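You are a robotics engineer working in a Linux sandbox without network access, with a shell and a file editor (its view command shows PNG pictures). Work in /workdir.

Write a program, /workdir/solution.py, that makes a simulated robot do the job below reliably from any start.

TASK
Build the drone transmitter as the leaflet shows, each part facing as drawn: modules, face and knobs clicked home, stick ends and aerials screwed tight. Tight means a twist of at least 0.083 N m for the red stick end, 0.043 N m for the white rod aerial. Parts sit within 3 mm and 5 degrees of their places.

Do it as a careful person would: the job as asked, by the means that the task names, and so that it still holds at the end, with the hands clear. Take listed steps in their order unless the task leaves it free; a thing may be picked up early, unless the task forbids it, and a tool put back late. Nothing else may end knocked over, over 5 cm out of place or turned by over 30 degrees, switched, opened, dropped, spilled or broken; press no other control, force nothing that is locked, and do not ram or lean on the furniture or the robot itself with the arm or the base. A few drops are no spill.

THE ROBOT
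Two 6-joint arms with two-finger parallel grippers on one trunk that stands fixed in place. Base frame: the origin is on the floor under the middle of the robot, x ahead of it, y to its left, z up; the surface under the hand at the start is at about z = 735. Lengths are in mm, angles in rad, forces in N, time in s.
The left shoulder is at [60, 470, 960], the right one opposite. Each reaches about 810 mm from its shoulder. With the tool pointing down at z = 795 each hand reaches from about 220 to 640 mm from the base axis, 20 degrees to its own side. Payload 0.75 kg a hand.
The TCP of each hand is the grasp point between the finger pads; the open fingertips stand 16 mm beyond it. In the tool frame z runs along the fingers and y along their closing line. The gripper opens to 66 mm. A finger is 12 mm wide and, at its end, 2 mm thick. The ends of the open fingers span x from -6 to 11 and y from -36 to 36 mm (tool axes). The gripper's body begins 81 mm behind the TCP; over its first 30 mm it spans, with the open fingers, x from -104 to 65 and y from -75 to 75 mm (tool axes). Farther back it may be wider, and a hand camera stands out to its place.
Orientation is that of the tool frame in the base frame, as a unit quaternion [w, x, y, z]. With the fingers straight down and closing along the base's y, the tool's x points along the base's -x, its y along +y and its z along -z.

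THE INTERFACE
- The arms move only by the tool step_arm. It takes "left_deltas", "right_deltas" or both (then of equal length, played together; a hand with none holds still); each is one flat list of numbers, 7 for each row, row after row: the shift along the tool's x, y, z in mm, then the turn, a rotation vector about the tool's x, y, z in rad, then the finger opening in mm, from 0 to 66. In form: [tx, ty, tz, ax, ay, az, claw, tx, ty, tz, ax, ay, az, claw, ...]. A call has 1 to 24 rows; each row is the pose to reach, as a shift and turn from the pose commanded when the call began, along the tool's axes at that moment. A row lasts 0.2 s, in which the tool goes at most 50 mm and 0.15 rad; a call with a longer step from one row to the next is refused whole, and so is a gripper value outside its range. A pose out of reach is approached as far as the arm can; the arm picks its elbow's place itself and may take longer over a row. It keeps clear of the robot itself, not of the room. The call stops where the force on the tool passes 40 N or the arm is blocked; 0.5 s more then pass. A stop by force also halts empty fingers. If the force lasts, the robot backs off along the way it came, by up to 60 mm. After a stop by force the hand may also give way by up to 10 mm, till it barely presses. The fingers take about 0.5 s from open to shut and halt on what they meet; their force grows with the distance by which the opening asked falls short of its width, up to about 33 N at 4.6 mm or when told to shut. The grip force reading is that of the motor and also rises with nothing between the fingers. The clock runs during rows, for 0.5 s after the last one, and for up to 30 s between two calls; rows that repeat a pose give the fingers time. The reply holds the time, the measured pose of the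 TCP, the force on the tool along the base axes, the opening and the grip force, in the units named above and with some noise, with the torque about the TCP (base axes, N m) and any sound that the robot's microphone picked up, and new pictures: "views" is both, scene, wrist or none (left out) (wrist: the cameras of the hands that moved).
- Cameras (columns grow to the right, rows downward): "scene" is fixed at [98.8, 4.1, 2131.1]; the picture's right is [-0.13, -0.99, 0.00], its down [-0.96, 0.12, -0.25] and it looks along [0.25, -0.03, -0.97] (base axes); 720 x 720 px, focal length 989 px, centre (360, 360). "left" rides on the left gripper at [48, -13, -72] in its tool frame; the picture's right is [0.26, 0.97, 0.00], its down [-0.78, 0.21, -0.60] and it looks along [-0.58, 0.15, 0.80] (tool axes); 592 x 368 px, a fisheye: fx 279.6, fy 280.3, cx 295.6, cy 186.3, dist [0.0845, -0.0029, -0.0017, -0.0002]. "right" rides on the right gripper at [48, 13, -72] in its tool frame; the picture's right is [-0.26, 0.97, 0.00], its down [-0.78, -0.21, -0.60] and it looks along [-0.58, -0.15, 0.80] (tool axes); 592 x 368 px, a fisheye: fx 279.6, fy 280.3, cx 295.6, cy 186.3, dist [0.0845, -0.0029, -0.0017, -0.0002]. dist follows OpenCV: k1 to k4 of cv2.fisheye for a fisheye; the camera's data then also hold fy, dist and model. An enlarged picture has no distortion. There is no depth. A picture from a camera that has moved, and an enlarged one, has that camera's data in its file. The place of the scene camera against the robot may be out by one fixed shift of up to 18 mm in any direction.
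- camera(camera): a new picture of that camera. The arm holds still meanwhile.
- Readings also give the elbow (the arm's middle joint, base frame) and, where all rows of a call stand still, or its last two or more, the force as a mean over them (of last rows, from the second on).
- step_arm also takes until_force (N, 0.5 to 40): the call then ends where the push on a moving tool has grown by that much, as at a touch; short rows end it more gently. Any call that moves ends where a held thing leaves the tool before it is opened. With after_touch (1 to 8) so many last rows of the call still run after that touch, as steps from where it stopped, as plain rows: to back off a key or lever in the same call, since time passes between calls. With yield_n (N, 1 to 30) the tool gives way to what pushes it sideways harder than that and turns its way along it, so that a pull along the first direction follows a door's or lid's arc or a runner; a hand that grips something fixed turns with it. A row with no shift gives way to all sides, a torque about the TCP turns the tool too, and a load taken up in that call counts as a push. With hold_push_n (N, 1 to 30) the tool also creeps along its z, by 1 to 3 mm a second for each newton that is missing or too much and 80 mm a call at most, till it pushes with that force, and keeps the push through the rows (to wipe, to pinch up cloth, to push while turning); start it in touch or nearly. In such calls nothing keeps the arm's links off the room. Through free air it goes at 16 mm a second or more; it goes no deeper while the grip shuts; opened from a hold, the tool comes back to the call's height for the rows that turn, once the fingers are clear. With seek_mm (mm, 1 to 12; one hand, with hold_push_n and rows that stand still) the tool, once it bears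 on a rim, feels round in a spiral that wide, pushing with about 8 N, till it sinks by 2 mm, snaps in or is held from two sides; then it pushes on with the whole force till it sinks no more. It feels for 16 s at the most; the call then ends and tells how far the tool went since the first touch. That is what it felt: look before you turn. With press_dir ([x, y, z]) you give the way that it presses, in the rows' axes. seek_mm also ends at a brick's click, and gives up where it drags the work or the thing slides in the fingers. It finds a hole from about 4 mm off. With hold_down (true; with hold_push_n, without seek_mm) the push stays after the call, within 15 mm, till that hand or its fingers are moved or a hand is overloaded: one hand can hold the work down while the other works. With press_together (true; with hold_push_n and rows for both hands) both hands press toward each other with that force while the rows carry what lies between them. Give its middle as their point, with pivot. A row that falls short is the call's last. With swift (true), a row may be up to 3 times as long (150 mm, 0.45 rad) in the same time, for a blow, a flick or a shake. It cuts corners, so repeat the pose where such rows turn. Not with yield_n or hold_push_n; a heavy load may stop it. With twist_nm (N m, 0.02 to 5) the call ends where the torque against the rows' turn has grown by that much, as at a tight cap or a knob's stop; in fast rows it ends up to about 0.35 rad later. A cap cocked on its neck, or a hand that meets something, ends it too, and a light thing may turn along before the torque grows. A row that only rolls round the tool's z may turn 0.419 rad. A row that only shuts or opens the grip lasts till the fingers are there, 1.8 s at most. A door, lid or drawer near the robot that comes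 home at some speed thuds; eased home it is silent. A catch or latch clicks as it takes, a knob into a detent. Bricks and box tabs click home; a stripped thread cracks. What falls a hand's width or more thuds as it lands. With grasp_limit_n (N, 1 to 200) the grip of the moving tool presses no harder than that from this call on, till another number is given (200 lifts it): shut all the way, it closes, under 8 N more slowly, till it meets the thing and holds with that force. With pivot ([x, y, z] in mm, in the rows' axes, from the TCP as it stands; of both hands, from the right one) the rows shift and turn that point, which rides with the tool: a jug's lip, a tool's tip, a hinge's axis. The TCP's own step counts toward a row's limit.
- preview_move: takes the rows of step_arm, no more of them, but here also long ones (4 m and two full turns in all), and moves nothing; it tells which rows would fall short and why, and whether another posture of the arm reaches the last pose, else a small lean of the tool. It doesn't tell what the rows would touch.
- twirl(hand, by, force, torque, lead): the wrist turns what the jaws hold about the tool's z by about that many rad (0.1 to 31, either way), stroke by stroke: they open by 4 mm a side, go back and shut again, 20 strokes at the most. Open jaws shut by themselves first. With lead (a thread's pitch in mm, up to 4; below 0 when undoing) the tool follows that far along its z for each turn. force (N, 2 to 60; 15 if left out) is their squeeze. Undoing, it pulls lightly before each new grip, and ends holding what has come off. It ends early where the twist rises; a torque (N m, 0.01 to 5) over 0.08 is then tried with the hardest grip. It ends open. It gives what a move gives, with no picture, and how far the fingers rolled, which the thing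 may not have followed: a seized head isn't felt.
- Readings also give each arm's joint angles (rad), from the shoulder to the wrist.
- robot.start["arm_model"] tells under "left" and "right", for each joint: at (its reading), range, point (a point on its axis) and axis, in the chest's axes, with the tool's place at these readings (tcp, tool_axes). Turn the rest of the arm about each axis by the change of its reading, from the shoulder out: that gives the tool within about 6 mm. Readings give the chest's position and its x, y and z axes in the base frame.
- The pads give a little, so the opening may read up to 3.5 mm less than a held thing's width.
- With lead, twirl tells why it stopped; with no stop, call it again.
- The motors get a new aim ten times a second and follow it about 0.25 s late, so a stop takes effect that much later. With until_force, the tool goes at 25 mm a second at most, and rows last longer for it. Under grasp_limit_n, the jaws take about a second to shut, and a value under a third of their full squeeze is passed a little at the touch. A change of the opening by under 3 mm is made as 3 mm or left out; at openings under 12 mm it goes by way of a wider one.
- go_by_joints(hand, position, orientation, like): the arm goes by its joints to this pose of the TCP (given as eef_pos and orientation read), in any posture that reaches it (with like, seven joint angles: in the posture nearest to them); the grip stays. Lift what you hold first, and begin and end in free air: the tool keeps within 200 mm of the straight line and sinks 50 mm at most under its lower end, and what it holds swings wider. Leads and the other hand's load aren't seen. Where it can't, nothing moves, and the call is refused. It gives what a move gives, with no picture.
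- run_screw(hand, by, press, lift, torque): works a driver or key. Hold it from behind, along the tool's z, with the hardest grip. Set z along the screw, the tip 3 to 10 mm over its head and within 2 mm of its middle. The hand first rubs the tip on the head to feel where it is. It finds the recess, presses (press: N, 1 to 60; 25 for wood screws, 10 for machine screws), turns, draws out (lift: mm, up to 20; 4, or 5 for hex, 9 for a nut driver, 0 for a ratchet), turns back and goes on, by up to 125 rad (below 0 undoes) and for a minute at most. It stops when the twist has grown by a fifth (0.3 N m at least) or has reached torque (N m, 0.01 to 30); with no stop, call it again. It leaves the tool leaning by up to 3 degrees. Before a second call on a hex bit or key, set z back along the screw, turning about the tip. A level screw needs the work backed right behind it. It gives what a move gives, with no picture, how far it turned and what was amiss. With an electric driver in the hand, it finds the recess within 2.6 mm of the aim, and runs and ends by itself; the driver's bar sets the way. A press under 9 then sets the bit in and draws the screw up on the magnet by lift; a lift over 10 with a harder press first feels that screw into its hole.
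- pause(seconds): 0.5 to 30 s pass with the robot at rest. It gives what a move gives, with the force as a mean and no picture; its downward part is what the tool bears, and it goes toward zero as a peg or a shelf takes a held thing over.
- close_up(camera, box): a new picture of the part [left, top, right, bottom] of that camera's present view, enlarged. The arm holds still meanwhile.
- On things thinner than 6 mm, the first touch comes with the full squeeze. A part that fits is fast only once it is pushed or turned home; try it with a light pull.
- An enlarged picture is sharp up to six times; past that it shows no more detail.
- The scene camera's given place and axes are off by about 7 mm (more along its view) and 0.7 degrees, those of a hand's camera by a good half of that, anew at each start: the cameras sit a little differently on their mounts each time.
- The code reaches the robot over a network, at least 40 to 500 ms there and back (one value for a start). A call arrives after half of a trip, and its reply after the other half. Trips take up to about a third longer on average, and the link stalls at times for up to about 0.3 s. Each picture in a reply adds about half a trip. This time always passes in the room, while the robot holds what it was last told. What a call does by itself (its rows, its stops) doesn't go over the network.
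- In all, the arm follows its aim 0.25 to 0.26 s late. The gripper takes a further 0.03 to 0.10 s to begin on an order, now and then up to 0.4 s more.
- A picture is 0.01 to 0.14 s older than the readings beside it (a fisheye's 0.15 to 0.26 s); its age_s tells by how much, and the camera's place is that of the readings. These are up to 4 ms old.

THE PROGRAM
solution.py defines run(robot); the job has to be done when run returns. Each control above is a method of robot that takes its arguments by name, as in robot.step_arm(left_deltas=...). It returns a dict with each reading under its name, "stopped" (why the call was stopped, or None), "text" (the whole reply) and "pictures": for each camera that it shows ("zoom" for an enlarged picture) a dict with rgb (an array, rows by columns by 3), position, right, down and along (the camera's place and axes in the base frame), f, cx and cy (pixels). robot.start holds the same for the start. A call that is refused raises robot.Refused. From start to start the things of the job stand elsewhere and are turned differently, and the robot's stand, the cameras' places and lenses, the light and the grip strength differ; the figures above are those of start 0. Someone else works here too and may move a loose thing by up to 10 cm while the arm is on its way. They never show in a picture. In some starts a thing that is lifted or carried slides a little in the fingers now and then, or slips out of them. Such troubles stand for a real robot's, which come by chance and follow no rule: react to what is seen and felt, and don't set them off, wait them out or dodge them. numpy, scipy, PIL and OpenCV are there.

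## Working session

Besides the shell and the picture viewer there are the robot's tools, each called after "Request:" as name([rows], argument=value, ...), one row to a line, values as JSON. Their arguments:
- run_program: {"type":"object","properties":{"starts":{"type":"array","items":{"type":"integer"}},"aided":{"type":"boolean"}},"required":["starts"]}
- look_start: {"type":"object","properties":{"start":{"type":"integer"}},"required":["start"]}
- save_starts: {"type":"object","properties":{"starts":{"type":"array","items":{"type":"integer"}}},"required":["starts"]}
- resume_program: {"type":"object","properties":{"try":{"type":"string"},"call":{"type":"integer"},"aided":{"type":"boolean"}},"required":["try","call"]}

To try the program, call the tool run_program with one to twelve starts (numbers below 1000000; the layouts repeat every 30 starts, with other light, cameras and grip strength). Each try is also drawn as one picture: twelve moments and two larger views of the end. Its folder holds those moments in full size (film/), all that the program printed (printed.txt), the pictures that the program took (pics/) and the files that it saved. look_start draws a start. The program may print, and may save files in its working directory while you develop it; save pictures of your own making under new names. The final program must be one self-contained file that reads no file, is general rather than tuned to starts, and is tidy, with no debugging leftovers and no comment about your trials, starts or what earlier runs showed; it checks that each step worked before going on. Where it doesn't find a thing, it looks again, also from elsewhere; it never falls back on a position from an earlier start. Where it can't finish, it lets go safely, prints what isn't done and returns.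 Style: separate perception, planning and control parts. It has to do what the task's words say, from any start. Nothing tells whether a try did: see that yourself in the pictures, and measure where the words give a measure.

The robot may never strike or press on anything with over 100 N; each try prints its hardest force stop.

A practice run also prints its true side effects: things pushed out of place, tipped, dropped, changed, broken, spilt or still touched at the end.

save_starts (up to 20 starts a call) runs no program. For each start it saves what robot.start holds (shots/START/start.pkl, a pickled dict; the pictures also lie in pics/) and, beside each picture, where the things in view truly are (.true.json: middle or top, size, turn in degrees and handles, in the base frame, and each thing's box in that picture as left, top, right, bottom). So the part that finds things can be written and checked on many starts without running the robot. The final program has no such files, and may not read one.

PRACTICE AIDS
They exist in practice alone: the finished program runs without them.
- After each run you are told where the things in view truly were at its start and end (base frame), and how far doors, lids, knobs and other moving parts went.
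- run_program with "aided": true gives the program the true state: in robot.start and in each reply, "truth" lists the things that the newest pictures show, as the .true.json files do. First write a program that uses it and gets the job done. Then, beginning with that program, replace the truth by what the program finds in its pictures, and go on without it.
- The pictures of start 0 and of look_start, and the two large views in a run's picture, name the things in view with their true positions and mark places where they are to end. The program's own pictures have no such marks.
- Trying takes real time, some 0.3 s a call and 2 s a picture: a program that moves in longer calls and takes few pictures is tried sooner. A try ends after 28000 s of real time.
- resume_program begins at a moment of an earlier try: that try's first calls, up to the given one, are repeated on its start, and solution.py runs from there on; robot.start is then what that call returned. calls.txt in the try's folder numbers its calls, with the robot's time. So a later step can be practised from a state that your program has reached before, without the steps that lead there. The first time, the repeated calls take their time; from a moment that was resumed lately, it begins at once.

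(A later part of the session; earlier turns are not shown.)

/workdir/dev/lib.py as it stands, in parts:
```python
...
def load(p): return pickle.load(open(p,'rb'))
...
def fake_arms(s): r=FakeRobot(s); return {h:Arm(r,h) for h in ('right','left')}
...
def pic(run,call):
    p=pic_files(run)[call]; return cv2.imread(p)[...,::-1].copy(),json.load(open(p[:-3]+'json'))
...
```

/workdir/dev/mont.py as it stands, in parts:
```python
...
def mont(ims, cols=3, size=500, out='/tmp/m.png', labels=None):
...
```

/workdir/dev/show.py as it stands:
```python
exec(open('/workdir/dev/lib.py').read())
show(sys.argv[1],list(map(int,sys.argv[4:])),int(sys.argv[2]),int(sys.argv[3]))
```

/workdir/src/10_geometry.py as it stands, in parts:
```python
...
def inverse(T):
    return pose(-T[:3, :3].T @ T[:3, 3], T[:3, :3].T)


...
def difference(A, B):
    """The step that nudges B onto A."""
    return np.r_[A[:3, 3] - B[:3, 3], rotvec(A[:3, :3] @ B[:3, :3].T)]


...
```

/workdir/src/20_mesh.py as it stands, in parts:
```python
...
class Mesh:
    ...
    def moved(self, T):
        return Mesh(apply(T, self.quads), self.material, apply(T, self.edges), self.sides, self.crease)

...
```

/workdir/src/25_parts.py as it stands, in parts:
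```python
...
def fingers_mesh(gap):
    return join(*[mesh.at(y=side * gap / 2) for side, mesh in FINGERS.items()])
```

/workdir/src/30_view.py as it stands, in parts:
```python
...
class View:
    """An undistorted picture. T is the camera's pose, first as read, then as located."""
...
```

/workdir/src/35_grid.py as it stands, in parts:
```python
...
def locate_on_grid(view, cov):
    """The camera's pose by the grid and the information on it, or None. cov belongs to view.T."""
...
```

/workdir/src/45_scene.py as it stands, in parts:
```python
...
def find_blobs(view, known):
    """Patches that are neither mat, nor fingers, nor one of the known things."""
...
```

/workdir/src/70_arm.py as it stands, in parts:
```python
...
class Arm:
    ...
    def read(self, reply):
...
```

```bash
cd /workdir && cat src/75_worker.py; cat dev/harness.py dev/sum.py dev/lg
```

```text
# =============================================================================
# Control: looking for things, taking them, leaving them, fitting them
# =============================================================================

SPIN_LIMIT, LAST_STROKE = 2.7, 0.5


class Setback(Exception):
    """A step did not go as planned; the job looks again and plans anew."""


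class Worker(Arm):
    """An arm that handles the things of a scene."""

    def __init__(self, robot, side, scene):
        super().__init__(robot, side)
        self.scene = scene
        self.parked = False
        self.taken_from, self.held_gap = None, 0.0
        self.unturned = 0.0  # how far the part that was last started on a thread has yet to turn

    def go(self, poses, pace=1.0):
        done = self.glide(poses, pace)
        self.check_load()
        if not done:
            raise Setback("the arm was stopped")

    def travel(self, goal):
        self.parked = False
        self.go(route(self, goal, self.scene.besides(self.load)))

    def straight(self, goal, pace=0.35):
        step = difference(goal, self.tool)
        count = 1 + int(norm(step[:3]) / 12)
        self.go([nudged(self.tool, step * k / count) for k in range(1, count + 1)], pace)

    def park(self):
        if not self.parked:
            self.travel(pose(self.chain.shoulder + (300, 0, 60), TOOL_DOWN))
        self.parked = True

    def check_load(self):
        if self.load and self.gap < self.held_gap - 2.5:
            lost, self.load = self.load, None
            self.scene.forget(lost)
            raise Setback(f"the {lost.kind.name} slipped out")

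    def scan(self, any_rest=False):
        """Brings the scene up to date with what can be seen from here."""
        scene, view = self.scene, self.look()
        if not view.located:
            return
        scene.note_mat(view)
        for thing in scene.things:
            if thing is not self.load and has_gone(view, thing):
                log('gone', thing.kind.name)  # DEV
                scene.forget(thing)
        tried = []
        while True:
            blobs = [blob for blob in find_blobs(view, scene.things) if blob.whole and scene.expected(blob.middle)
                     and all(norm(blob.middle - point) > 3 for point in tried)]
            if not blobs:
                break
            blob = max(blobs, key=lambda blob: blob.area)
            tried.append(blob.middle)
            zoom = self.look(blob.corners, 8)
            if zoom.inside(zoom.project(blob.corners), -25).all():
                thing = identify(zoom, blob, scene.expected(blob.middle), scene.around(blob.middle, 90), any_rest)
                log('blob', blob.middle, int(blob.area), thing and (thing.kind.name, thing.middle, yaw_of(thing.T) / DEG), level=1)  # DEV
                if thing:
                    scene.add(thing)

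    def locate(self, thing, shift):
        """Measures where a thing stands, if that is within some mm of where it should."""
        scene = self.scene
        view = self.look(apply(thing.T, thing.kind.hull), 8 + 4 * shift)
        others = scene.around(thing.middle, 60, thing)
        if thing.kind is scene.assembly:
            prior = on_table(thing.T, shift, shift / 150)
            found = fit(view, thing.kind.mesh, prior, others)
            log('  base support %.2f' % found.support, difference(found.T, thing.T), level=1)  # DEV
            keep('base', view, thing.kind, prior, found, others)  # DEV
            T = found.T if found.support > 0.3 else None
        else:
            T = refind(view, thing, others, shift)
            log('  locate', thing.kind.name, T is not None and difference(T, thing.T), level=1)  # DEV
        if T is None:
            scene.forget(thing)
            raise Setback(f"the {thing.kind.name} is not where it was")
        thing.T = T

    def take(self, thing, hold):
        """Grips a thing where it lies."""
        log('take', self.side, thing.kind.name, thing.middle, 'lean %.0f' % (lean_of(thing.T @ hold.tools) / DEG), 'cost %.1f' % hold.costs)  # DEV
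        planned = thing.T

        def tool(height=0.0):
            return backed(thing.T @ hold.tools, height)

        self.opening = hold.openings
        self.travel(tool(CARRY_HEIGHT))
        self.look()
        self.locate(thing, 3.0)
        if norm(rotvec(thing.T @ inverse(planned))) > 0.25:
            raise Setback(f"the {thing.kind.name} lies another way")
        self.straight(tool(clearance(thing, tool(), hold.openings)))
        self.look()
        self.locate(thing, 1.5)
        self.settle(tool(clearance(thing, tool(), hold.openings)), across=1.0, upright=3, turn=2 * DEG, yaw=2 * DEG)
        self.straight(tool(1.0))
        self.settle(tool(), across=0.7, upright=1.0, turn=1.2 * DEG, yaw=1.5 * DEG, tries=8)
        log('  at grip', self.miss(tool(), PINCH), level=1)  # DEV
        self.grip(0, grasp_limit_n=200)
        log('  gap %.1f of %.1f' % (self.gap, hold.widths), self.miss(tool(), PINCH), level=1)  # DEV
        if not -4.5 < self.gap - hold.widths < 2.5:
            self.grip(hold.openings)
            self.straight(tool(CARRY_HEIGHT))
            raise Setback(f"the {thing.kind.name} was not gripped well")
        self.load, self.taken_from, self.held_gap = thing, thing.T, self.gap
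        self.grasp = squared(inverse(self.tool) @ thing.T, hold.tools)

    def lift(self):
        self.straight(shifted(self.tool, EZ * 12))
        self.straight(shifted(self.tool, EZ * 25), 0.6)
        self.measure_load(self.look(apply(self.tool @ self.grasp, self.load.kind.hull), 20), 2.0)

    def measure_load(self, view, slack):
        """Measures how the load sits in the fingers."""
        kind = self.load.kind
        prior = in_fingers(self.tool, self.grasp, kind, slack)
        hand, view.hand = view.hand, fingers_mesh(self.gap).moved(inverse(self.mount))
        others = self.scene.around(self.load.middle, 60, self.load)
        found = fit(view, kind.mesh, prior, others)
        view.hand = hand
        grasp = inverse(self.tool) @ found.T
        log('  load support %.2f' % found.support, difference(grasp, self.grasp), level=1)  # DEV
        keep('load', view, kind, prior, found, others)  # DEV
        if found.support > 0.3:
            self.grasp, self.load.T = grasp, found.T

    def foot(self):
        """The lowest end of the load, in the tool's frame."""
        return self.grasp[:3, 3]

    def let_go(self):
        self.relax()
        self.load.T, self.load = self.tool @ self.grasp, None
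        self.grip(self.held_gap + RELEASE_ROOM + 2)

    def withdraw(self):
        self.straight(backed(self.tool, 20))
        self.straight(backed(self.tool, CARRY_HEIGHT - 20), 0.8)

    def leave(self, goal):
        """Puts the load down at a pose on the table."""
        thing = self.load
        log('leave', thing.kind.name, goal[:3, 3], goal[2, 2])  # DEV
        self.travel(shifted(goal, EZ * CARRY_HEIGHT) @ inverse(self.grasp))
        self.look()
        self.straight(shifted(goal, EZ * 10) @ inverse(self.grasp), 0.6)
        self.look()
        self.measure_load(self.look(apply(self.load.T, thing.kind.hull), 20), 2.0)
        tool = goal @ inverse(self.grasp)
        self.settle(shifted(tool, EZ * 4), self.foot(), across=2.0, turn=1.5 * DEG, yaw=4 * DEG)
        self.press(tool, self.foot(), 4)
        self.let_go()
        self.withdraw()
        thing.T = laid_flat(thing.T, goal)
        self.look()
        self.locate(thing, 2.0)

    def drag(self, site):
        """Slides the gripped base over the table to a site."""
        scene, start = self.scene, self.scene.base.T
        log('drag', start[:3, 3], site[:3, 3])  # DEV
        count = 2 + int(norm(site[:3, 3] - start[:3, 3]) / 20)
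        self.go([shifted(slide(start, site, k / count), EZ * 3) @ inverse(self.grasp) for k in range(count + 1)], 0.4)
        self.press(site @ inverse(self.grasp), PINCH, 3, np.inf)
        self.let_go()
        self.withdraw()
        scene.base.T = laid_flat(scene.base.T, site)
        self.look()
        self.locate(scene.base, 6.0)

    def align(self, seat, height):
        """Brings the load so high above a seat, watching both."""
        scene, kind = self.scene, self.load.kind
        yaw = max(0.6 / kind.radius, 0.4 * DEG) if kind.period else 4 * DEG
        for _ in range(6):
            self.settle(shifted(scene.base.T @ seat, EZ * height) @ inverse(self.grasp), self.foot(), yaw=min(yaw, 1.5 * DEG))
            view = self.look(np.r_[apply(self.tool @ self.grasp, kind.hull), apply(scene.base.T @ seat, kind.hull)], 45)
            self.measure_load(view, 1.0)
            prior = on_table(scene.base.T, 1.2, 0.004)
            found = fit(view, scene.assembly.mesh, prior, [self.load.mesh])
            keep('base', view, scene.assembly, prior, found, [self.load.mesh])  # DEV
            log('  base support %.2f' % found.support, difference(found.T, scene.base.T), level=1)  # DEV
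            if found.support > 0.3:
                scene.base.T = found.T
            miss = self.miss(shifted(scene.base.T @ seat, EZ * height) @ inverse(self.grasp), self.foot())
            log('  align', miss, level=1)  # DEV
            if norm(miss[:2]) < 0.8 and abs(miss[2]) < 2 and norm(miss[3:5]) < 1.8 * DEG and abs(miss[5]) < 1.3 * yaw:
                break

    def insert(self, seat):
        """Sets the load into a seat of the base, presses it home or starts it on its thread, and lets go."""
        scene, base, thing, kind = self.scene, self.scene.base, self.load, self.load.kind
        costs = seating_costs(self, kind, base.T @ seat, inverse(self.grasp)[None], [self.held_gap + 2], scene.besides(thing))
        log('insert', kind.name, seat[:3, 3], 'cost %.1f' % costs.min())  # DEV
        seat = seat @ kind.turns[costs.argmin()]

        def tool(height):
            return shifted(base.T @ seat, EZ * height) @ inverse(self.grasp)

        def enters():
            height = self.press(tool(0), self.foot(), 6, gate - 2.5)
            self.check_load()
            return height < max(3.6, 1.5 + kind.thread * THREAD_LEAD)

        self.travel(tool(kind.gates[-1] + 45))
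        self.look()
        self.locate(base, 3.0)
        self.clicked = False
        for gate in kind.gates:
            self.straight(tool(gate + 5), 0.5)
            self.look()
            self.align(seat, gate + 3)
        for _ in range(4):
            if enters():
                break
            log('  WIGGLE')  # DEV
            self.wiggle()
            if enters():
                break
            log('  AGAIN')  # DEV
            self.straight(tool(gate + 5))
            self.align(seat, gate + 3)
        else:
            raise Setback(f"the {kind.name} does not go in")
        if kind.clicks and not self.clicked:
            self.press(tool(0), self.foot(), 22, np.inf, lambda: self.clicked)
        self.unturned = kind.thread
        if kind.thread:
            self.stroke()
        self.let_go()
        self.withdraw()
        self.look()
        miss = self.inspect(thing, seat, self.unturned * THREAD_LEAD)
        if not (self.clicked or kind.thread) and (norm(miss[:2]) > 2.5 or miss[2] > 4 or norm(miss[3:]) > 4.5 * DEG):
            raise Setback(f"the {kind.name} does not sit in its place")
        scene.join_to_base(thing, seat)

    def inspect(self, thing, seat, height=0.0):
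        """Measures where a thing is that should be so high above a seat; returns how far off it is."""
        base = self.scene.base
        thing.T = shifted(base.T @ seat, EZ * height)
        view = self.look(apply(thing.T, thing.kind.hull), 50)
        first = fit(view, base.kind.mesh, on_table(base.T, 1.5, 0.006), [thing.mesh])
        base.T = first.T
        place = shifted(base.T @ seat, EZ * height)
        prior = within(place, [1, 1, 2.5], [0.02, 0.02, 0.02 * bool(thing.kind.period)])
        found = fit(view, thing.kind.mesh, prior, [base.mesh])
        thing.T = found.T
        keep('inspect', view, thing.kind, prior, found, [base.mesh])  # DEV
        log('inspect', thing.kind.name, 'support %.2f %.2f' % (first.support, found.support), difference(found.T, place), 'clicked', self.clicked)  # DEV
        return difference(found.T, place)

    def hover(self, spot, height, opening):
        """Brings the upright hand over a spot (a pose in the base's frame); returns the tool's pose with its tips there."""
        base = self.scene.base
        upright = np.array([flat_pose(0, 0, FINGERTIP, yaw) @ pose(rotation=TOOL_DOWN) for yaw in np.arange(24) * 15 * DEG])
        tools = base.T @ spot @ upright
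        terrain = Terrain(self.scene.besides(base), base.middle)
        tool = spot @ upright[(strain(self, tools) + terrain.crowding(hand_at(tools, np.full(24, opening)))).argmin()]
        self.opening = opening
        self.travel(backed(base.T @ tool, height))
        self.look()
        self.locate(base, 3.0)
        return tool

    def push_home(self, kind, seat):
        """Presses a part with the fingertips until it clicks."""
        base, tips = self.scene.base, np.array([3.2, 0, FINGERTIP])
        log('push home', kind.name)  # DEV
        tool = self.hover(seat @ pose((*kind.grips[0][0][:2], kind.mesh.high[2])), 45, 8) @ pose(-tips * EX)
        self.straight(backed(base.T @ tool, 8))
        self.look()
        self.locate(base, 1.5)
        self.settle(backed(base.T @ tool, 6), across=1.0, turn=1.5 * DEG, yaw=10 * DEG)
        height = self.press(base.T @ tool, tips, 31, 4, lambda: self.clicked)
        self.relax()
        self.withdraw()
        return self.clicked or height < -1.5

    def stroke(self):
        """Turns the gripped part down its thread: as far as the wrist goes, but only a little near the end."""
        spin = self.q[5]
        if self.unturned > 1:
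            self.roll(min(spin + self.unturned - 0.2, SPIN_LIMIT), 0.3, 5, twist_nm=0.12)
        else:
            self.roll(spin + LAST_STROKE, 0.1, 5)
        self.unturned -= self.q[5] - spin

    def tighten(self, kind, seat):
        """Screws a part down that is on its thread, with a new grip for each stroke; True once it withstands its twist."""
        base, ((_, _, height), _, width, _) = self.scene.base, kind.grips[0]
        spot = seat @ pose(EZ * (height + PINCH[2] - FINGERTIP))

        def tool():
            upright = base.T @ spot @ pose(EZ * (FINGERTIP + max(self.unturned, 0) * THREAD_LEAD), TOOL_DOWN)
            return upright @ flat_pose(0, 0, 0, self.q[5] - self.calibration.joints(upright)[5])

        self.hover(spot, kind.mesh.high[2] - height + 30, width + 14)
        self.straight(backed(tool(), 3))
        firm = 0
        for _ in range(20):
            self.roll(-SPIN_LIMIT if self.unturned > 1 else min(self.q[5], SPIN_LIMIT - 1), 0.4)
            self.look()
            self.locate(base, 2.0)
            self.settle(tool(), PINCH * EZ, across=0.7, upright=1.2, turn=1.2 * DEG, yaw=np.inf)
            self.grip(0, grasp_limit_n=kind.squeeze)
            gripped = self.gap > width - 3
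            if gripped:
                self.stroke()
                firm = firm + 1 if self.unturned < 1 and self.twist() > kind.twist + 0.025 else 0
            log('  stroke left %.2f firm %d' % (self.unturned, firm), 'gap', self.gap, self.miss(tool(), PINCH * EZ)[:3])  # DEV
            self.relax()
            self.grip(width + 9)
            if firm == 2 or not gripped:
                break
        self.withdraw()
        return firm == 2
import pickle, io, time, os, traceback, json
CONFIG = json.load(open('/workdir/dev/config.json'))
_out = open('log.txt', 'w'); _keep = open('keep.pkl', 'wb'); CALLS = [0]; _last = {}
_NAMES = {k.name: k for k in KINDS + [FULL_HOLDER]}
def _fmt(x):
    if isinstance(x, np.ndarray):
        if x.shape == (6,): return '[%.1f %.1f %.1f | %.1f %.1f %.1f]' % (*x[:3], *(x[3:] / DEG))
        return '[' + ' '.join('%.1f' % v for v in x.ravel()) + ']'
    if isinstance(x, tuple): return ' '.join(map(_fmt, x))
    if isinstance(x, float): return '%.2f' % x
    return str(x)
def log(*a, level=0):
    print(level, CALLS[0], *map(_fmt, a), file=_out, flush=True)
def keep(tag, view, what, prior, found, others):
    if CONFIG.get('keep', True):
        f32 = lambda m: dict(quads=m.quads.astype(np.float32), material=m.material.astype(np.uint8))
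        what = what.name
        pickle.dump(dict(tag=tag, call=_last['pic'], T=view.T, mat=view.usual_mat, hand=view.hand.quads.astype(np.float32), what=what,
                         prior=(prior.T, prior.cov), found=(found.T, found.cov, found.support),
                         seats=list(SEATS), things=[(t.kind.name, t.T) for t in _last['job'].scene.things]), _keep); _keep.flush()
class _P(pickle.Pickler):
    def persistent_id(self, o):
        if isinstance(o, Kind) and o is _NAMES[o.name]: return o.name
        if isinstance(o, Proxy): return 'robot'
        if isinstance(o, type) and o.__name__ in globals() and o is globals()[o.__name__] and o.__module__ == Job.__module__: return 'class ' + o.__name__
class _U(pickle.Unpickler):
    def persistent_load(self, n): return _last['robot'] if n == 'robot' else globals()[n[6:]] if n.startswith('class ') else _NAMES[n]
def checkpoint(job):
    _P(open('ck_%d.pkl' % CALLS[0], 'wb')).dump(job); log('CHECKPOINT', 't %.0f' % _last.get('t', 0), 'cpu %.0f' % time.process_time())
    if CONFIG.get('stop') and len(job.scene.fitted) >= CONFIG['stop']: raise Stuck('dev stop')
class Proxy:
    def __init__(self, robot): self._r = robot; self.start = robot.start; self.Refused = robot.Refused
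    def __getattr__(self, name):
        def call(**kw):
            r = getattr(self._r, name)(**kw); CALLS[0] += 1; _last['t'] = r.get('time_s', _last.get('t'))
            if name == 'close_up': _last['pic'] = CALLS[0]
            else:
                extra = [l for l in r['text'].splitlines() if not l.startswith(('left', 'right', 'time_s', 'chest', 'stopped'))]
                if extra or r['stopped']: log('REPLY', name, r['stopped'], extra)
            return r
        return call
_Job = Job
SEATS = []; _join = Scene.join_to_base
def _j(self, thing, seat): SEATS.append((thing.kind.name, seat)); self.seats_dev = list(SEATS); _join(self, thing, seat)
Scene.join_to_base = _j
def _make(robot):
    if CONFIG.get('resume'):
        job = _U(open('/workdir/runs/%s/ck_%d.pkl' % tuple(CONFIG['resume']), 'rb')).load(); CALLS[0] = CONFIG['resume'][1]
    else: job = _Job(robot)
    _last['job'] = job; SEATS[:] = getattr(job.scene, 'seats_dev', [])
    return job
def run(robot):
    _last['robot'] = robot = Proxy(robot); job = _make(robot)
    try:
        (experiment if 'experiment' in globals() else main)(job)
    except Exception as e: log('EXC', traceback.format_exc()); print(repr(e))
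    log('END', 't %.0f' % _last.get('t', 0), 'cpu %.0f' % time.process_time())
def main(job):
    try: job.build(); print('built')
    except Stuck as e: log('STUCK', e); print('stuck', e)
import sys,re,glob,os
# one compact line per run: events
for run in sorted(glob.glob('/workdir/runs/%s_*'%sys.argv[1]),key=lambda p:int(p.split('start')[-1])):
    if len(sys.argv)>2 and run.split('start')[-1] not in sys.argv[2:]: continue
    ev=[]; n=0
    for l in open(run+'/log.txt'):
        w=l.split()
        if not w: continue
        if not w[0].isdigit():
            if 'Error' in l or 'Refused' in l: ev.append(l.strip()[:120])
            continue
        if w[0]!='0': continue
        c,t=w[1],' '.join(w[2:])
        if t.startswith('SETBACK'): ev.append(f'{c}:{t[8:].replace("the ","")}')
        elif t.startswith(('WIGGLE','AGAIN','push home','STUCK','EXC','gone')): ev.append(f'{c}:{t[:50]}')
        elif t.startswith('REPLY'):
            if 'stopped' in t: ev.append(f'{c}:STOP({re.sub(r".*hand.: ","",t).split(";")[0][:34]})') if 'torque grew' not in t and 'left the tool' not in t else None
            m=re.search(r"heard: ([^']*)",t)
            if m and m[1]!='snap': ev.append(f'{c}:<{m[1]}>')
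        elif t.startswith('lacking') and '[]' not in t: ev.append(t)
        elif t.startswith('mount False'): ev.append(t[:11])
        elif t.startswith('inspect'):
            n+=1; m=re.search(r'inspect (.*) support (\S+) (\S+) \[(.*) \| (.*)\]',t); d=[float(x) for x in (m[4]+' '+m[5]).split()]
            if max(map(abs,d[:2]))>1.5 or abs(d[2])>2.5 or max(map(abs,d[3:]))>2.5 or float(m[3])<.35: ev.append(f'{c}:insp {m[1]} s{m[3]} [{m[4]}|{m[5]}]')
        elif t.startswith('END'): ev.append(f'END {c} calls, {t[4:]}')
    print(os.path.basename(run),f'({n})','; '.join(ev))
#!/bin/bash
# lg RUN maxlevel [from] [to]
awk -v L=$2 -v A=${3:-0} -v B=${4:-99999} '($1 ~ /^[0-9]$/ && $1<=L && $2>=A && $2<=B) || $1 !~ /^[0-9]$/' /workdir/runs/$1/log.txt | cut -c3-${W:-170}
```

```bash
cd /workdir && python3 dev/sum.py 025; dev/lg 025_start2 1 0 120 | head -70; cat dev/lib.py
```

```text
025_start0 (17) 61:knob is not where it was; 866:insp toggle switch s0.63 [-0.7 0.3 3.8|-0.1 -0.5 0.4]; END 2914 calls, t 3062 cpu 48
025_start2 (0) lacking ['toggle switch']; 146:STUCK the toggle switch cannot be found; END 146 calls, t 221 cpu 8
025_start3 (0) 136:stick end is not where it was; 278:EXC Traceback (most recent call last):; raise Refused(got["refused"]); Refused: row 1 steps farther than a row can; nothing moved; END 278 calls, t 284 cpu 11
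025_start4 (0) lacking ['aerial']; 152:STUCK the aerial cannot be found; END 152 calls, t 248 cpu 9
4 mount True [-0.8 -1.7 0.8 | -0.1 -0.2 0.3]
7 blob [375.9 7.8 745.0] 3324 board [378.1 7.3 742.7] 25.60
9 blob [441.0 -74.5 745.0] 301 stick end [441.8 -74.4 741.1] 93.46
13 blob [560.5 14.1 745.0] 18990 base [573.9 10.8 747.9] -163.49
14 blob [384.5 -151.3 745.0] 308 stick end [385.9 -152.8 740.5] -4.58
15 blob [324.4 -78.9 745.0] 271 knob [324.1 -78.7 741.9] 0.00
16 blob [373.9 -74.2 745.0] 239 motor [369.4 -72.8 748.5] 0.00
17 blob [489.8 142.6 745.0] 184 motor [481.4 136.3 747.5] -0.00
22 blob [562.0 -261.0 745.0] 22922 face [609.2 -229.8 751.4] 5.54
23 blob [459.0 -342.0 745.0] 4703 holder with aerials [448.7 -342.8 787.9] 85.42
32 mount True [6.8 -1.9 -4.2 | -0.2 -0.6 0.1]
35 blob [682.7 219.2 745.0] 2315 stick unit [678.3 217.2 762.1] 141.59
36 blob [392.6 340.7 745.0] 2079 battery [392.5 337.2 745.4] 100.71
37 blob [535.0 415.1 745.0] 1948 stick unit [531.9 410.9 763.0] 70.53
38 blob [363.0 257.7 745.0] 1101 display module [364.7 256.8 743.0] 144.67
39 blob [376.2 173.8 745.0] 264 knob [376.5 173.8 741.5] -0.00
42 blob [545.2 263.7 745.0] 584 toggle switch [542.0 259.5 762.5] 128.28
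43 blob [309.8 382.8 745.0] 479 radio module [309.6 374.6 743.5] 147.53
53 lacking ['toggle switch']
import os,glob,pickle,json,time,sys
os.environ['OPENBLAS_NUM_THREADS']='1'
for _f in sorted(glob.glob('/workdir/src/*.py')): exec(compile(open(_f).read(),_f,'exec'))
def log(*a,**k): pass
def keep(*a): pass
def checkpoint(*a): pass
np.set_printoptions(precision=2,suppress=True,linewidth=200)
sys.path.insert(0,'/workdir/dev'); from mont import mont
def load(p): return pickle.load(open(p,'rb'))
def start_of(s): return load(f'/workdir/shots/{s}/start.pkl')
def V(e):
    v=View(dict(rgb=e['rgb'],f=e['f'],cx=e['c'][0]+.5,cy=e['c'][1]+.5,position=e['T'][:3,3],right=e['T'][:3,0],down=e['T'][:3,1],along=e['T'][:3,2])); v.hand=fingers_mesh(e['gap']).moved(inverse(e['mount'])); return v
TN={'base':BASE,'face':FACE,'battery':BATTERY,'board':BOARD,'display':DISPLAY,'radio':RADIO,'motor':MOTOR,'toggle':TOGGLE,'stick unit':STICK,'knob':KNOB,'stick end':CAP,'aerial':AERIAL}
def truth_things(s):
    out=[]
    for t in json.load(open(glob.glob(f'/workdir/shots/{s%30}/pics/*scene.true.json')[0]))['things']:
        k=[v for n,v in TN.items() if n in t['name']][0]; c=t['centre']; T=flat_pose(c[0],c[1],735,t['yaw']*DEG)
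        if k is BASE: T=T@pose((0,-10.5,0))
        if k is AERIAL: T[2,3]=745
        if k is CAP: T=CAP.resting(np.array(c),rot(EZ*(t['yaw']*DEG+np.pi))@CAP.rests[0][0])
        out.append(Thing(k,T))
    return out
def draw(v,mesh,T,size=400,pad=0.15,others=(),im=None):
    o=Outline(v,mesh,T,others,count=1200)
    px=o.project(T)[0]
    if len(px)==0: return cv2.resize(v.rgb,(size,size))
    lo,hi=px.min(0),px.max(0); c=(lo+hi)/2; r=(hi-lo).max()*(0.5+pad); s=size/2/r
    im=cv2.warpAffine(v.rgb,np.array([[s,0,size/2-s*c[0]],[0,s,size/2-s*c[1]]]),(size,size),flags=cv2.INTER_CUBIC)
    im=(255*(im/255.)**0.8).astype(np.uint8)
    for p in (px-c)*s+size/2: cv2.circle(im,(int(p[0]*16),int(p[1]*16)),10,(255,0,255),-1,cv2.LINE_AA,4)
    return im
class FakeRobot:
    def __init__(self,s): self.start=start_of(s)
def fake_arms(s): r=FakeRobot(s); return {h:Arm(r,h) for h in ('right','left')}
def full_truth(s):
    T=truth_things(s); a=[t for t in T if t.kind is AERIAL][0]
    H=a.T@pose((22.5,0,-10)); T+=[Thing(HOLDER,H),Thing(AERIAL,H@HOLDER_SEATS[1])]
    return T
def fake_scene(s):
    sc=Scene(); sc.things=full_truth(s); sc.bare=(sc.cells[...,0]>min(t.middle[0] for t in sc.things)-35)&(abs(sc.cells[...,1])<650)&(sc.cells[...,0]<800); return sc
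def plan_view(things,extra=(),size=400):
    im=np.full((size,size*3//2,3),255,np.uint8); k=size/700
    def px(p): return np.c_[size*.75-p[:,1]*k,(850-p[:,0])*k].astype(np.int32)
    for t,c in [(t,(90,90,90)) for t in things]+list(extra): cv2.polylines(im,[cv2.convexHull(px(apply(t.T,t.kind.hull)))],True,c,1,cv2.LINE_AA)
    return im
NAMES={k.name:k for k in KINDS+[FULL_HOLDER]}
def keeps(run):
    f=open(f'/workdir/runs/{run}/keep.pkl','rb'); out=[]
    try:
        while True: e=pickle.load(f); e['run']=run; out.append(e)
    except Exception: return out
import functools
@functools.cache
def pic_files(run):
    files=sorted(glob.glob(f'/workdir/runs/{run}/pics/*_zoom.png'),key=lambda p:int(p.split('/')[-1].split('_')[0]))
    calls=[int(l.split()[0]) for l in open(f'/workdir/runs/{run}/calls.txt') if 'close_up' in l]
    return dict(zip(calls[::-1],files[::-1]))
def pic(run,call):
    p=pic_files(run)[call]; return cv2.imread(p)[...,::-1].copy(),json.load(open(p[:-3]+'json'))
def show(run,calls,cols=3,size=500):
    P=pic_files(run); calls=[max(c for c in P if c<=k) for k in calls]; mont([pic(run,c)[0] for c in calls],cols,size,labels=calls)
def KV(e,off=0):
    rgb,j=pic(e['run'],e['call']-off); T=e['T']
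    v=View(dict(rgb=rgb,f=j.get('f',j.get('focal')),cx=j['cx'],cy=j['cy'],position=T[:3,3],right=T[:3,0],down=T[:3,1],along=T[:3,2]),e['mat'])
    v.hand=Mesh(e['hand'].astype(float),None,None,None,None); return v
def KK(name,e): return NAMES[name] if name!='base' else replace(BASE,mesh=join(BASE.mesh,*[NAMES[n].mesh.moved(T) for n,T in e['seats']]))
def KM(e): return KK(e['what'],e).mesh
def KO(e):
    c=e['prior'][0][:3,3]; T=[(n,T) for n,T in e['things'] if norm(T[:2,3]-c[:2])<200]
    same=[x for x in T if x[0]==e['what']]; me=min(same,key=lambda x:norm(x[1][:3,3]-c)) if same else None
    return [KK(n,e).mesh.moved(t) for n,t in T if me is None or t is not me[1] or norm(t[:3,3]-c)>15]
def KD(e,size=400,pad=.15): return draw(KV(e),KM(e),e['found'][0],size,pad,KO(e))
```

```bash
cd /workdir && grep -n close_up runs/025_start2/calls.txt | head -40 | cut -c1-100; python3 dev/show.py 025_start2 4 400 6 12 34 41 45 47 49 51; echo
```

```text
4:4 10.3 s close_up
6:6 12.0 s close_up
7:7 12.4 s close_up
8:8 13.0 s close_up
9:9 13.3 s close_up
10:10 13.8 s close_up
12:12 16.2 s close_up
13:13 16.6 s close_up
14:14 17.2 s close_up
15:15 17.7 s close_up
16:16 18.2 s close_up
17:17 18.6 s close_up
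19:19 20.9 s close_up
21:21 24.4 s close_up
22:22 24.7 s close_up
23:23 25.3 s close_up
25:25 27.9 s close_up
27:27 30.2 s close_up
29:29 35.3 s close_up
32:32 42.9 s close_up
34:34 44.7 s close_up
35:35 45.0 s close_up
36:36 45.5 s close_up
37:37 45.9 s close_up
38:38 46.4 s close_up
39:39 46.8 s close_up
41:41 50.4 s close_up
42:42 50.8 s close_up
43:43 51.2 s close_up
45:45 54.8 s close_up
47:47 58.0 s close_up
49:49 60.7 s close_up
51:51 62.8 s close_up
53:53 66.1 s close_up
55:55 68.1 s close_up
57:57 70.5 s close_up
59:59 75.1 s close_up
61:61 78.2 s close_up
63:63 81.6 s close_up
65:65 85.5 s close_up
```

View /tmp/m.png

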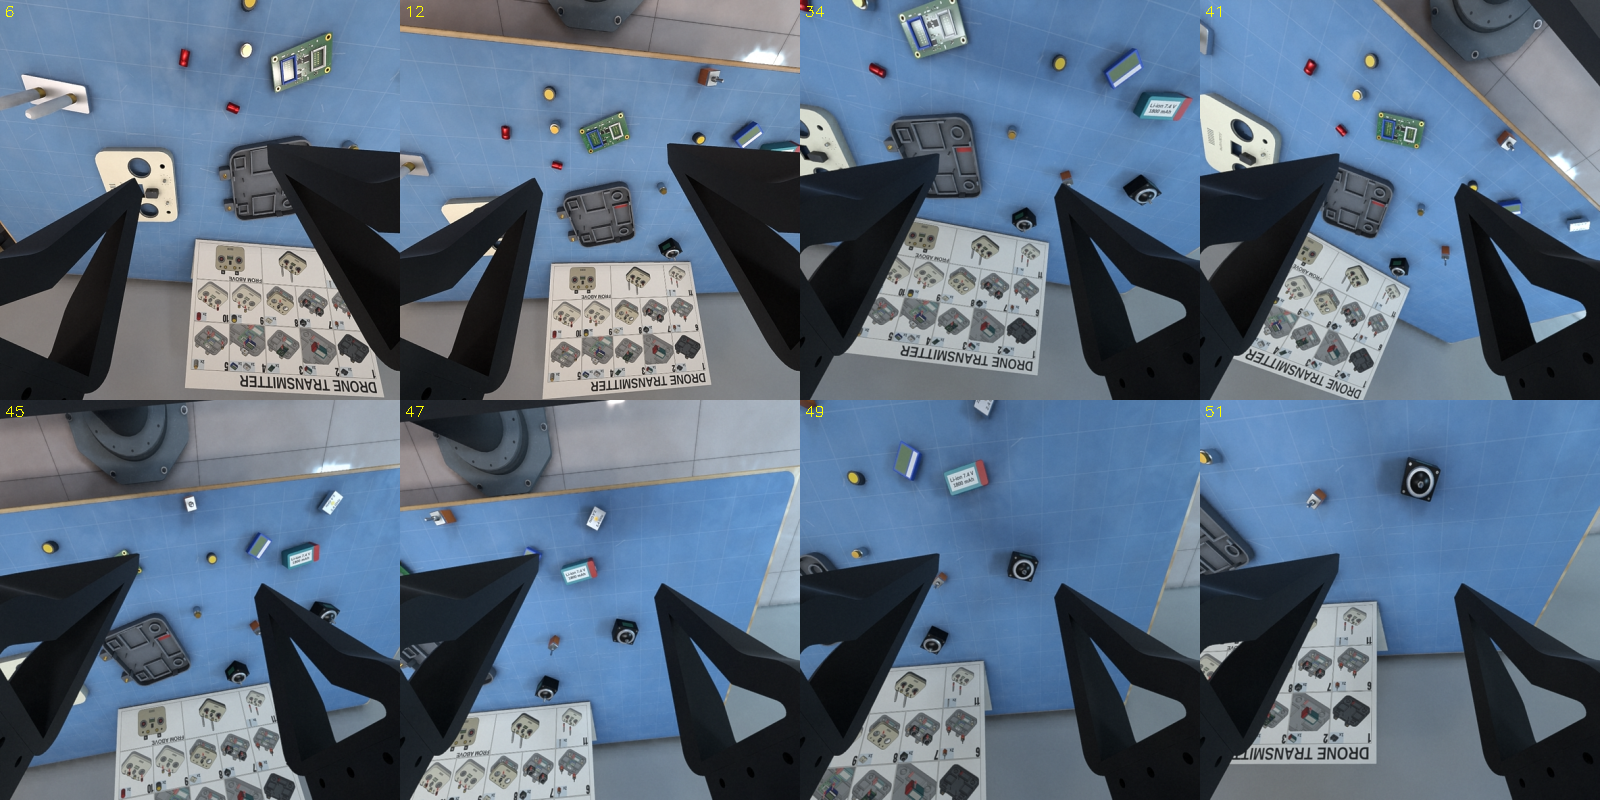

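```bash
cd /workdir && cat > /tmp/a.py <<'E'
exec(open('/workdir/dev/lib.py').read())
run='025_start2'
def wide(run,c):
    rgb,j=pic(run,c); 
    v=View(dict(rgb=rgb,f=j.get('f',j.get('focal')),cx=j['cx'],cy=j['cy'],position=j['position'],right=j['right'],down=j['down'],along=j['along']))
    return v,j
arms=fake_arms(2)
ims=[]
for c,side in ((12,'right'),(41,'left'),(45,'left'),(47,'left')):
    v,j=wide(run,c)
    v.hand=fingers_mesh(66).moved(inverse(arms[side].mount))
    r=locate_on_grid(v,np.diag([15,15,15,.05,.05,.05])**2)
    print(c,r is not None, r and difference(r[0],v.T))
    if r: v.T=r[0]
    for b in find_blobs(v,[]): print('   ',b.middle,int(b.area),b.whole)
    ims.append(np.dstack([v.mat*255]*3).astype(np.uint8))
mont(ims,4,400)
E
python3 /tmp/a.py; python3 -c "
import json;print(json.load(open('/workdir/runs/025_start2/pics/'+sorted(__import__('os').listdir('/workdir/runs/025_start2/pics'))[0])))" | cut -c1-600
```

```text
12 True [ 4.44  1.77 -6.71 -0.02 -0.04  0.01]
    [245.02  21.67 745.  ] 24658 False
    [324.33 -78.9  745.  ] 271 True
    [376.12   7.92 745.  ] 3377 True
    [364.18 256.65 745.  ] 1083 False
    [373.83 -74.2  745.  ] 239 True
    [ 384.43 -151.26  745.  ] 308 True
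    [376.12 173.19 745.  ] 316 False
    [383.53 340.77 745.  ] 964 False
    [ 451.36 -318.06  745.  ] 1138 False
    [439.78 -73.59 745.  ] 318 True
    [560.6   14.09 745.  ] 19001 True
    [489.81 142.64 745.  ] 184 True
    [ 541.56 -276.84  745.  ] 1590 False
41 True [-5.41 -6.87  1.5   0.01 -0.05 -0.03]
    [217.57  91.98 745.  ] 29414 False
    [ 450.08 -302.72  745.  ] 292 False
    [324.26 -78.9  745.  ] 274 True
    [ 384.31 -150.77  745.  ] 304 True
    [373.88 -75.41 745.  ] 235 True
    [ 567.68 -252.46  745.  ] 8033 False
    [376.43   7.66 745.  ] 3369 True
    [439.65 -73.42 745.  ] 318 True
    [489.49 141.79 745.  ] 187 True
    [308.27 382.87 745.  ] 427 False
    [545.24 263.67 745.  ] 584 True
45 True [-4.02 -2.97  1.56  0.   -0.05 -0.03]
    [309.79 380.09 745.  ] 545 True
    [363.72 257.08 745.  ] 1012 True
    [319.39 -76.63 745.  ] 128 False
    [393.51 340.76 745.  ] 2284 True
    [376.91 173.94 745.  ] 288 True
    [380.38  45.69 745.  ] 112 False
    [581.93 -22.67 745.  ] 24004 False
    [489.33 136.95 745.  ] 216 True
    [545.3  260.79 745.  ] 517 False
47 True [-2.03 -0.26  2.71  0.03 -0.04 -0.04]
    [309.51 374.29 745.  ] 727 True
    [358.75 273.98 745.  ] 71 False
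    [393.9  337.35 745.  ] 2224 True
    [535.55 412.98 745.  ] 2225 True
    [545.61 260.15 745.  ] 630 True
    [684.87 215.82 745.  ] 2131 True
{'position': [327.1, 253.9, 1144.9], 'right': [-0.2553, 0.9668, 0.0108], 'down': [0.7827, 0.2001, 0.5893], 'along': [0.5675, 0.1589, -0.8079], 'f': 279.6, 'cx': 295.6, 'cy': 186.3, 'fy': 280.3, 'dist': [0.0845, -0.0029, -0.0017, -0.0002], 'model': 'fisheye', 'age_s': 0.231}
```

View /tmp/m.png

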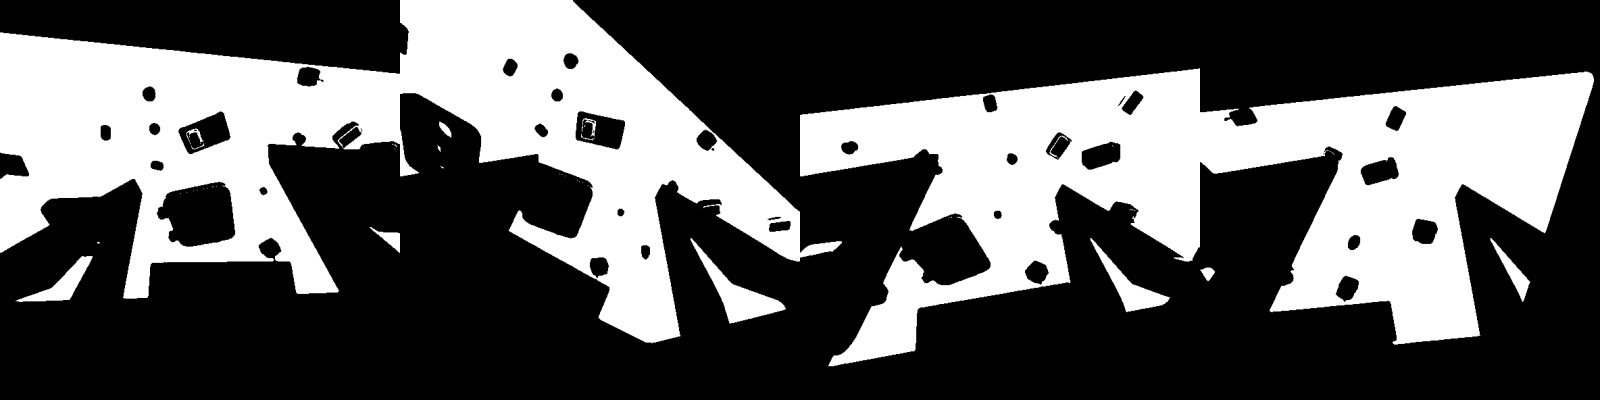

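```bash
cd /workdir && dev/lg 025_start4 2 0 40 | grep -B4 -A3 -i 'holder' | head -50; grep -n blob runs/025_start4/log.txt | grep -i 'None\|aerial' | head
```

```text
24 blob [249.5 -35.6 745.0] 273 knob [249.5 -35.5 741.7] 0.00
27   judge face gain 2.51 support 0.81 moved [-1.7 -0.5 -0.2 | -0.0 -0.0 -5.9]
27   judge face gain 2.15 support 0.32 moved [-1.7 -0.5 -0.1 | -0.0 -0.0 -5.9]
27 blob [491.9 -362.4 745.0] 20770 face [496.7 -362.2 751.1] -110.90
28   judge aerial holder gain 2.21 support 0.89 moved [-0.7 0.4 0.2 | -0.0 -0.0 6.7]
28   judge holder with aerials gain 2.22 support 0.85 moved [0.7 -0.1 0.2 | 0.0 -0.0 6.7]
28 blob [293.9 -415.8 745.0] 3881 aerial holder [295.3 -413.8 740.2] 66.71
29   judge stick end gain 1.80 support 0.38 moved [0.4 0.5 -1.1 | -0.0 -0.0 -6.5]
29   judge stick end gain 1.87 support 0.49 moved [-0.7 -1.4 -1.3 | -0.1 -0.1 -5.9]
29   judge stick end gain 1.47 support 0.24 moved [-1.0 -0.4 -0.4 | -0.0 -0.0 8.1]
48:1 28 blob [293.9 -415.8 745.0] 3881 aerial holder [295.3 -413.8 740.2] 66.71
62:1 74 blob [288.3 -476.1 745.0] 332 None
65:1 94 blob [281.6 -518.6 745.0] 1969 aerial [283.7 -451.0 783.1] -0.00
70:1 95 blob [296.5 -501.7 745.0] 539 None
```

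```bash
cd /workdir && W=190 dev/lg 025_start3 1 50 300 | grep -v 'press f\|load supp' | head -90
```

```text
53 lacking []
53 CHECKPOINT t 53 cpu 4
53 site left [375.0 -150.0] cost 14.2 ['radio module', 'knob', 'stick end', 'face']
53 take left radio module [410.5 48.4 743.8] lean 0 cost 0.3
56   locate radio module [1.1 1.5 0.2 | 0.1 0.0 0.2]
59   locate radio module [1.4 -0.7 1.6 | 0.1 -0.0 0.1]
66   at grip [-0.7 -0.0 0.8 | -0.2 0.4 0.2]
67   gap 18.9 of 19.7 [-0.7 0.0 0.8 | -0.2 0.4 0.2]
70 leave radio module [282.5 22.5 735.0] 1.00
89   locate radio module [-0.8 1.2 -2.0 | 0.1 0.0 0.4]
90 take right knob [384.5 -191.1 742.0] lean 0 cost 0.0
93   locate knob [2.7 0.6 4.7 | -0.0 -0.1 -0.0]
96   locate knob [-0.7 -0.1 -3.1 | 0.0 0.1 0.0]
103   at grip [-0.5 0.1 -0.1 | -0.0 -0.0 -0.4]
104   gap 17.0 of 17.4 [-1.0 0.7 0.2 | 0.2 0.1 -0.5]
107 leave knob [522.5 -257.5 735.0] 1.00
129   locate knob [-0.6 -0.4 -2.8 | 0.0 0.1 0.0]
129 take right stick end [349.3 -126.1 740.6] lean 50 cost 3.4
133   locate stick end [-0.0 3.8 3.4 | 0.2 0.1 0.4]
136   locate stick end False
136 SETBACK the stick end is not where it was
139 blob [436.7 -207.4 745.0] 701 aerial [439.6 -218.3 741.1] -57.49
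140 blob [349.3 -125.8 745.0] 293 stick end [349.0 -125.6 741.5] 89.72
141 blob [453.7 -291.2 745.0] 188 aerial [446.4 -300.5 742.1] 153.55
141 CHECKPOINT t 141 cpu 8
141 site left [375.0 -150.0] cost 13.1 ['face', 'stick end']
141 take right face [510.5 -93.7 751.5] lean 10 cost 0.1
144   locate face [0.2 -0.1 -0.2 | 0.1 -0.1 0.0]
147   locate face [-0.1 -0.1 0.9 | 0.1 -0.0 -0.0]
159   at grip [-0.3 -0.3 -0.2 | -0.5 -0.3 -0.2]
160   gap 23.3 of 23.6 [-0.1 0.3 0.1 | -0.4 -0.3 -0.3]
163 leave face [542.5 -417.5 735.0] 1.00
184   locate face [-0.1 -0.6 -2.1 | -0.0 0.1 0.1]
184 take right stick end [349.0 -125.6 741.5] lean 50 cost 3.3
187   locate stick end [-0.8 0.9 -0.2 | 0.1 0.1 0.3]
190   locate stick end [-0.4 1.0 2.0 | 0.1 0.0 0.4]
196   at grip [0.1 0.4 0.3 | 0.3 0.3 -0.2]
197   gap 11.8 of 12.3 [0.7 0.8 0.3 | 0.4 0.4 -0.7]
200 leave stick end [342.5 -297.5 735.0] 1.00
220   locate stick end [0.4 -1.3 -1.7 | 0.1 0.1 -0.0]
221 take left base [550.0 151.5 748.4] lean 10 cost 0.1
224   base support 0.76 [-0.3 0.3 0.3 | -0.0 -0.1 -0.0]
227   base support 0.72 [-0.1 0.4 1.9 | 0.0 -0.0 0.1]
235   at grip [0.4 -0.4 -0.2 | -0.2 -0.0 -0.3]
236   gap 21.5 of 22.0 [0.4 -0.2 -0.2 | -0.2 -0.0 -0.1]
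236 drag [559.4 148.7 736.7] [375.0 -150.0 735.0]
247   base support 0.57 [-1.5 0.9 -2.0 | 0.2 0.3 -0.2]
247 CHECKPOINT t 248 cpu 10
247 CHECKPOINT t 248 cpu 10
248 take right battery [299.7 116.9 745.5] lean 30 cost 1.2
252   locate battery [0.2 0.2 0.4 | 0.1 -0.1 0.3]
255   locate battery [-0.4 -0.5 1.1 | -0.1 0.2 -0.1]
278   at grip [1.4 -12.2 -40.3 | -4.2 1.0 -1.4]
278 EXC Traceback (most recent call last):
File "solution.py", line 2416, in run
  (experiment if 'experiment' in globals() else main)(job)
  ~~~~~~~~~~~~~~~~~~~~~~~~~~~~~~~~~~~~~~~~~~~~~~~~~~~^^^^^
File "solution.py", line 2420, in main
  try: job.build(); print('built')
       ~~~~~~~~~^^
File "solution.py", line 2345, in build
  self.persist(self.fit_part, kind, seat)
  ~~~~~~~~~~~~^^^^^^^^^^^^^^^^^^^^^^^^^^^
File "solution.py", line 2332, in persist
  if step(*arguments):
     ~~~~^^^^^^^^^^^^
File "solution.py", line 2317, in fit_part
  self.ferry(things[0])
  ~~~~~~~~~~^^^^^^^^^^^
File "solution.py", line 2285, in ferry
  worker.take(move.thing, move.hold)
  ~~~~~~~~~~~^^^^^^^^^^^^^^^^^^^^^^^
File "solution.py", line 1995, in take
  self.grip(0, grasp_limit_n=200)
  ~~~~~~~~~^^^^^^^^^^^^^^^^^^^^^^
File "solution.py", line 1840, in grip
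  return self.send([self.chain.forward(self.q + DROOP)], **options)
         ~~~~~~~~~^^^^^^^^^^^^^^^^^^^^^^^^^^^^^^^^^^^^^^^^^^^^^^^^^
File "solution.py", line 1725, in send
  reply = self.read(self.robot.step_arm(**{self.side + "_deltas": np.ravel(rows).tolist()}, **options))
                    ~~~~~~~~~~~~~~~~~~~^^^^^^^^^^^^^^^^^^^^^^^^^^^^^^^^^^^^^^^^^^^^^^^^^^^^^^^^^^^^^^^
File "solution.py", line 2396, in call
  r = getattr(self._r, name)(**kw); CALLS[0] += 1; _last['t'] = r.get('time_s', _last.get('t'))
         ~~~~~~~~~~~~^^
fused: row 1 steps farther than a row can; nothing moved
```

```bash
cd /workdir && python3 dev/show.py 025_start3 4 400 92 95 106 109 111 128 132 138; sed -n '95,104p;120,131p' runs/025_start3/calls.txt | cut -c1-100 | head -5; grep -c . runs/025_start3/calls.txt; ls runs/025_start3 runs/025_start3/film
```

```text
95 95.6 s close_up
96 95.7 s close_up
97 96.5 s step_arm
98 97.5 s step_arm
99 98.2 s step_arm
278
runs/025_start3:
calls.txt
ck_141.pkl
ck_247.pkl
ck_53.pkl
film
film.png
keep.pkl
log.txt
pics
printed.txt
solution.py

runs/025_start3/film:
00_0s.png
01_18s.png
02_37s.png
03_63s.png
04_79s.png
05_96s.png
06_113s.png
07_141s.png
08_166s.png
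09_211s.png
10_254s.png
11_284s.png
```

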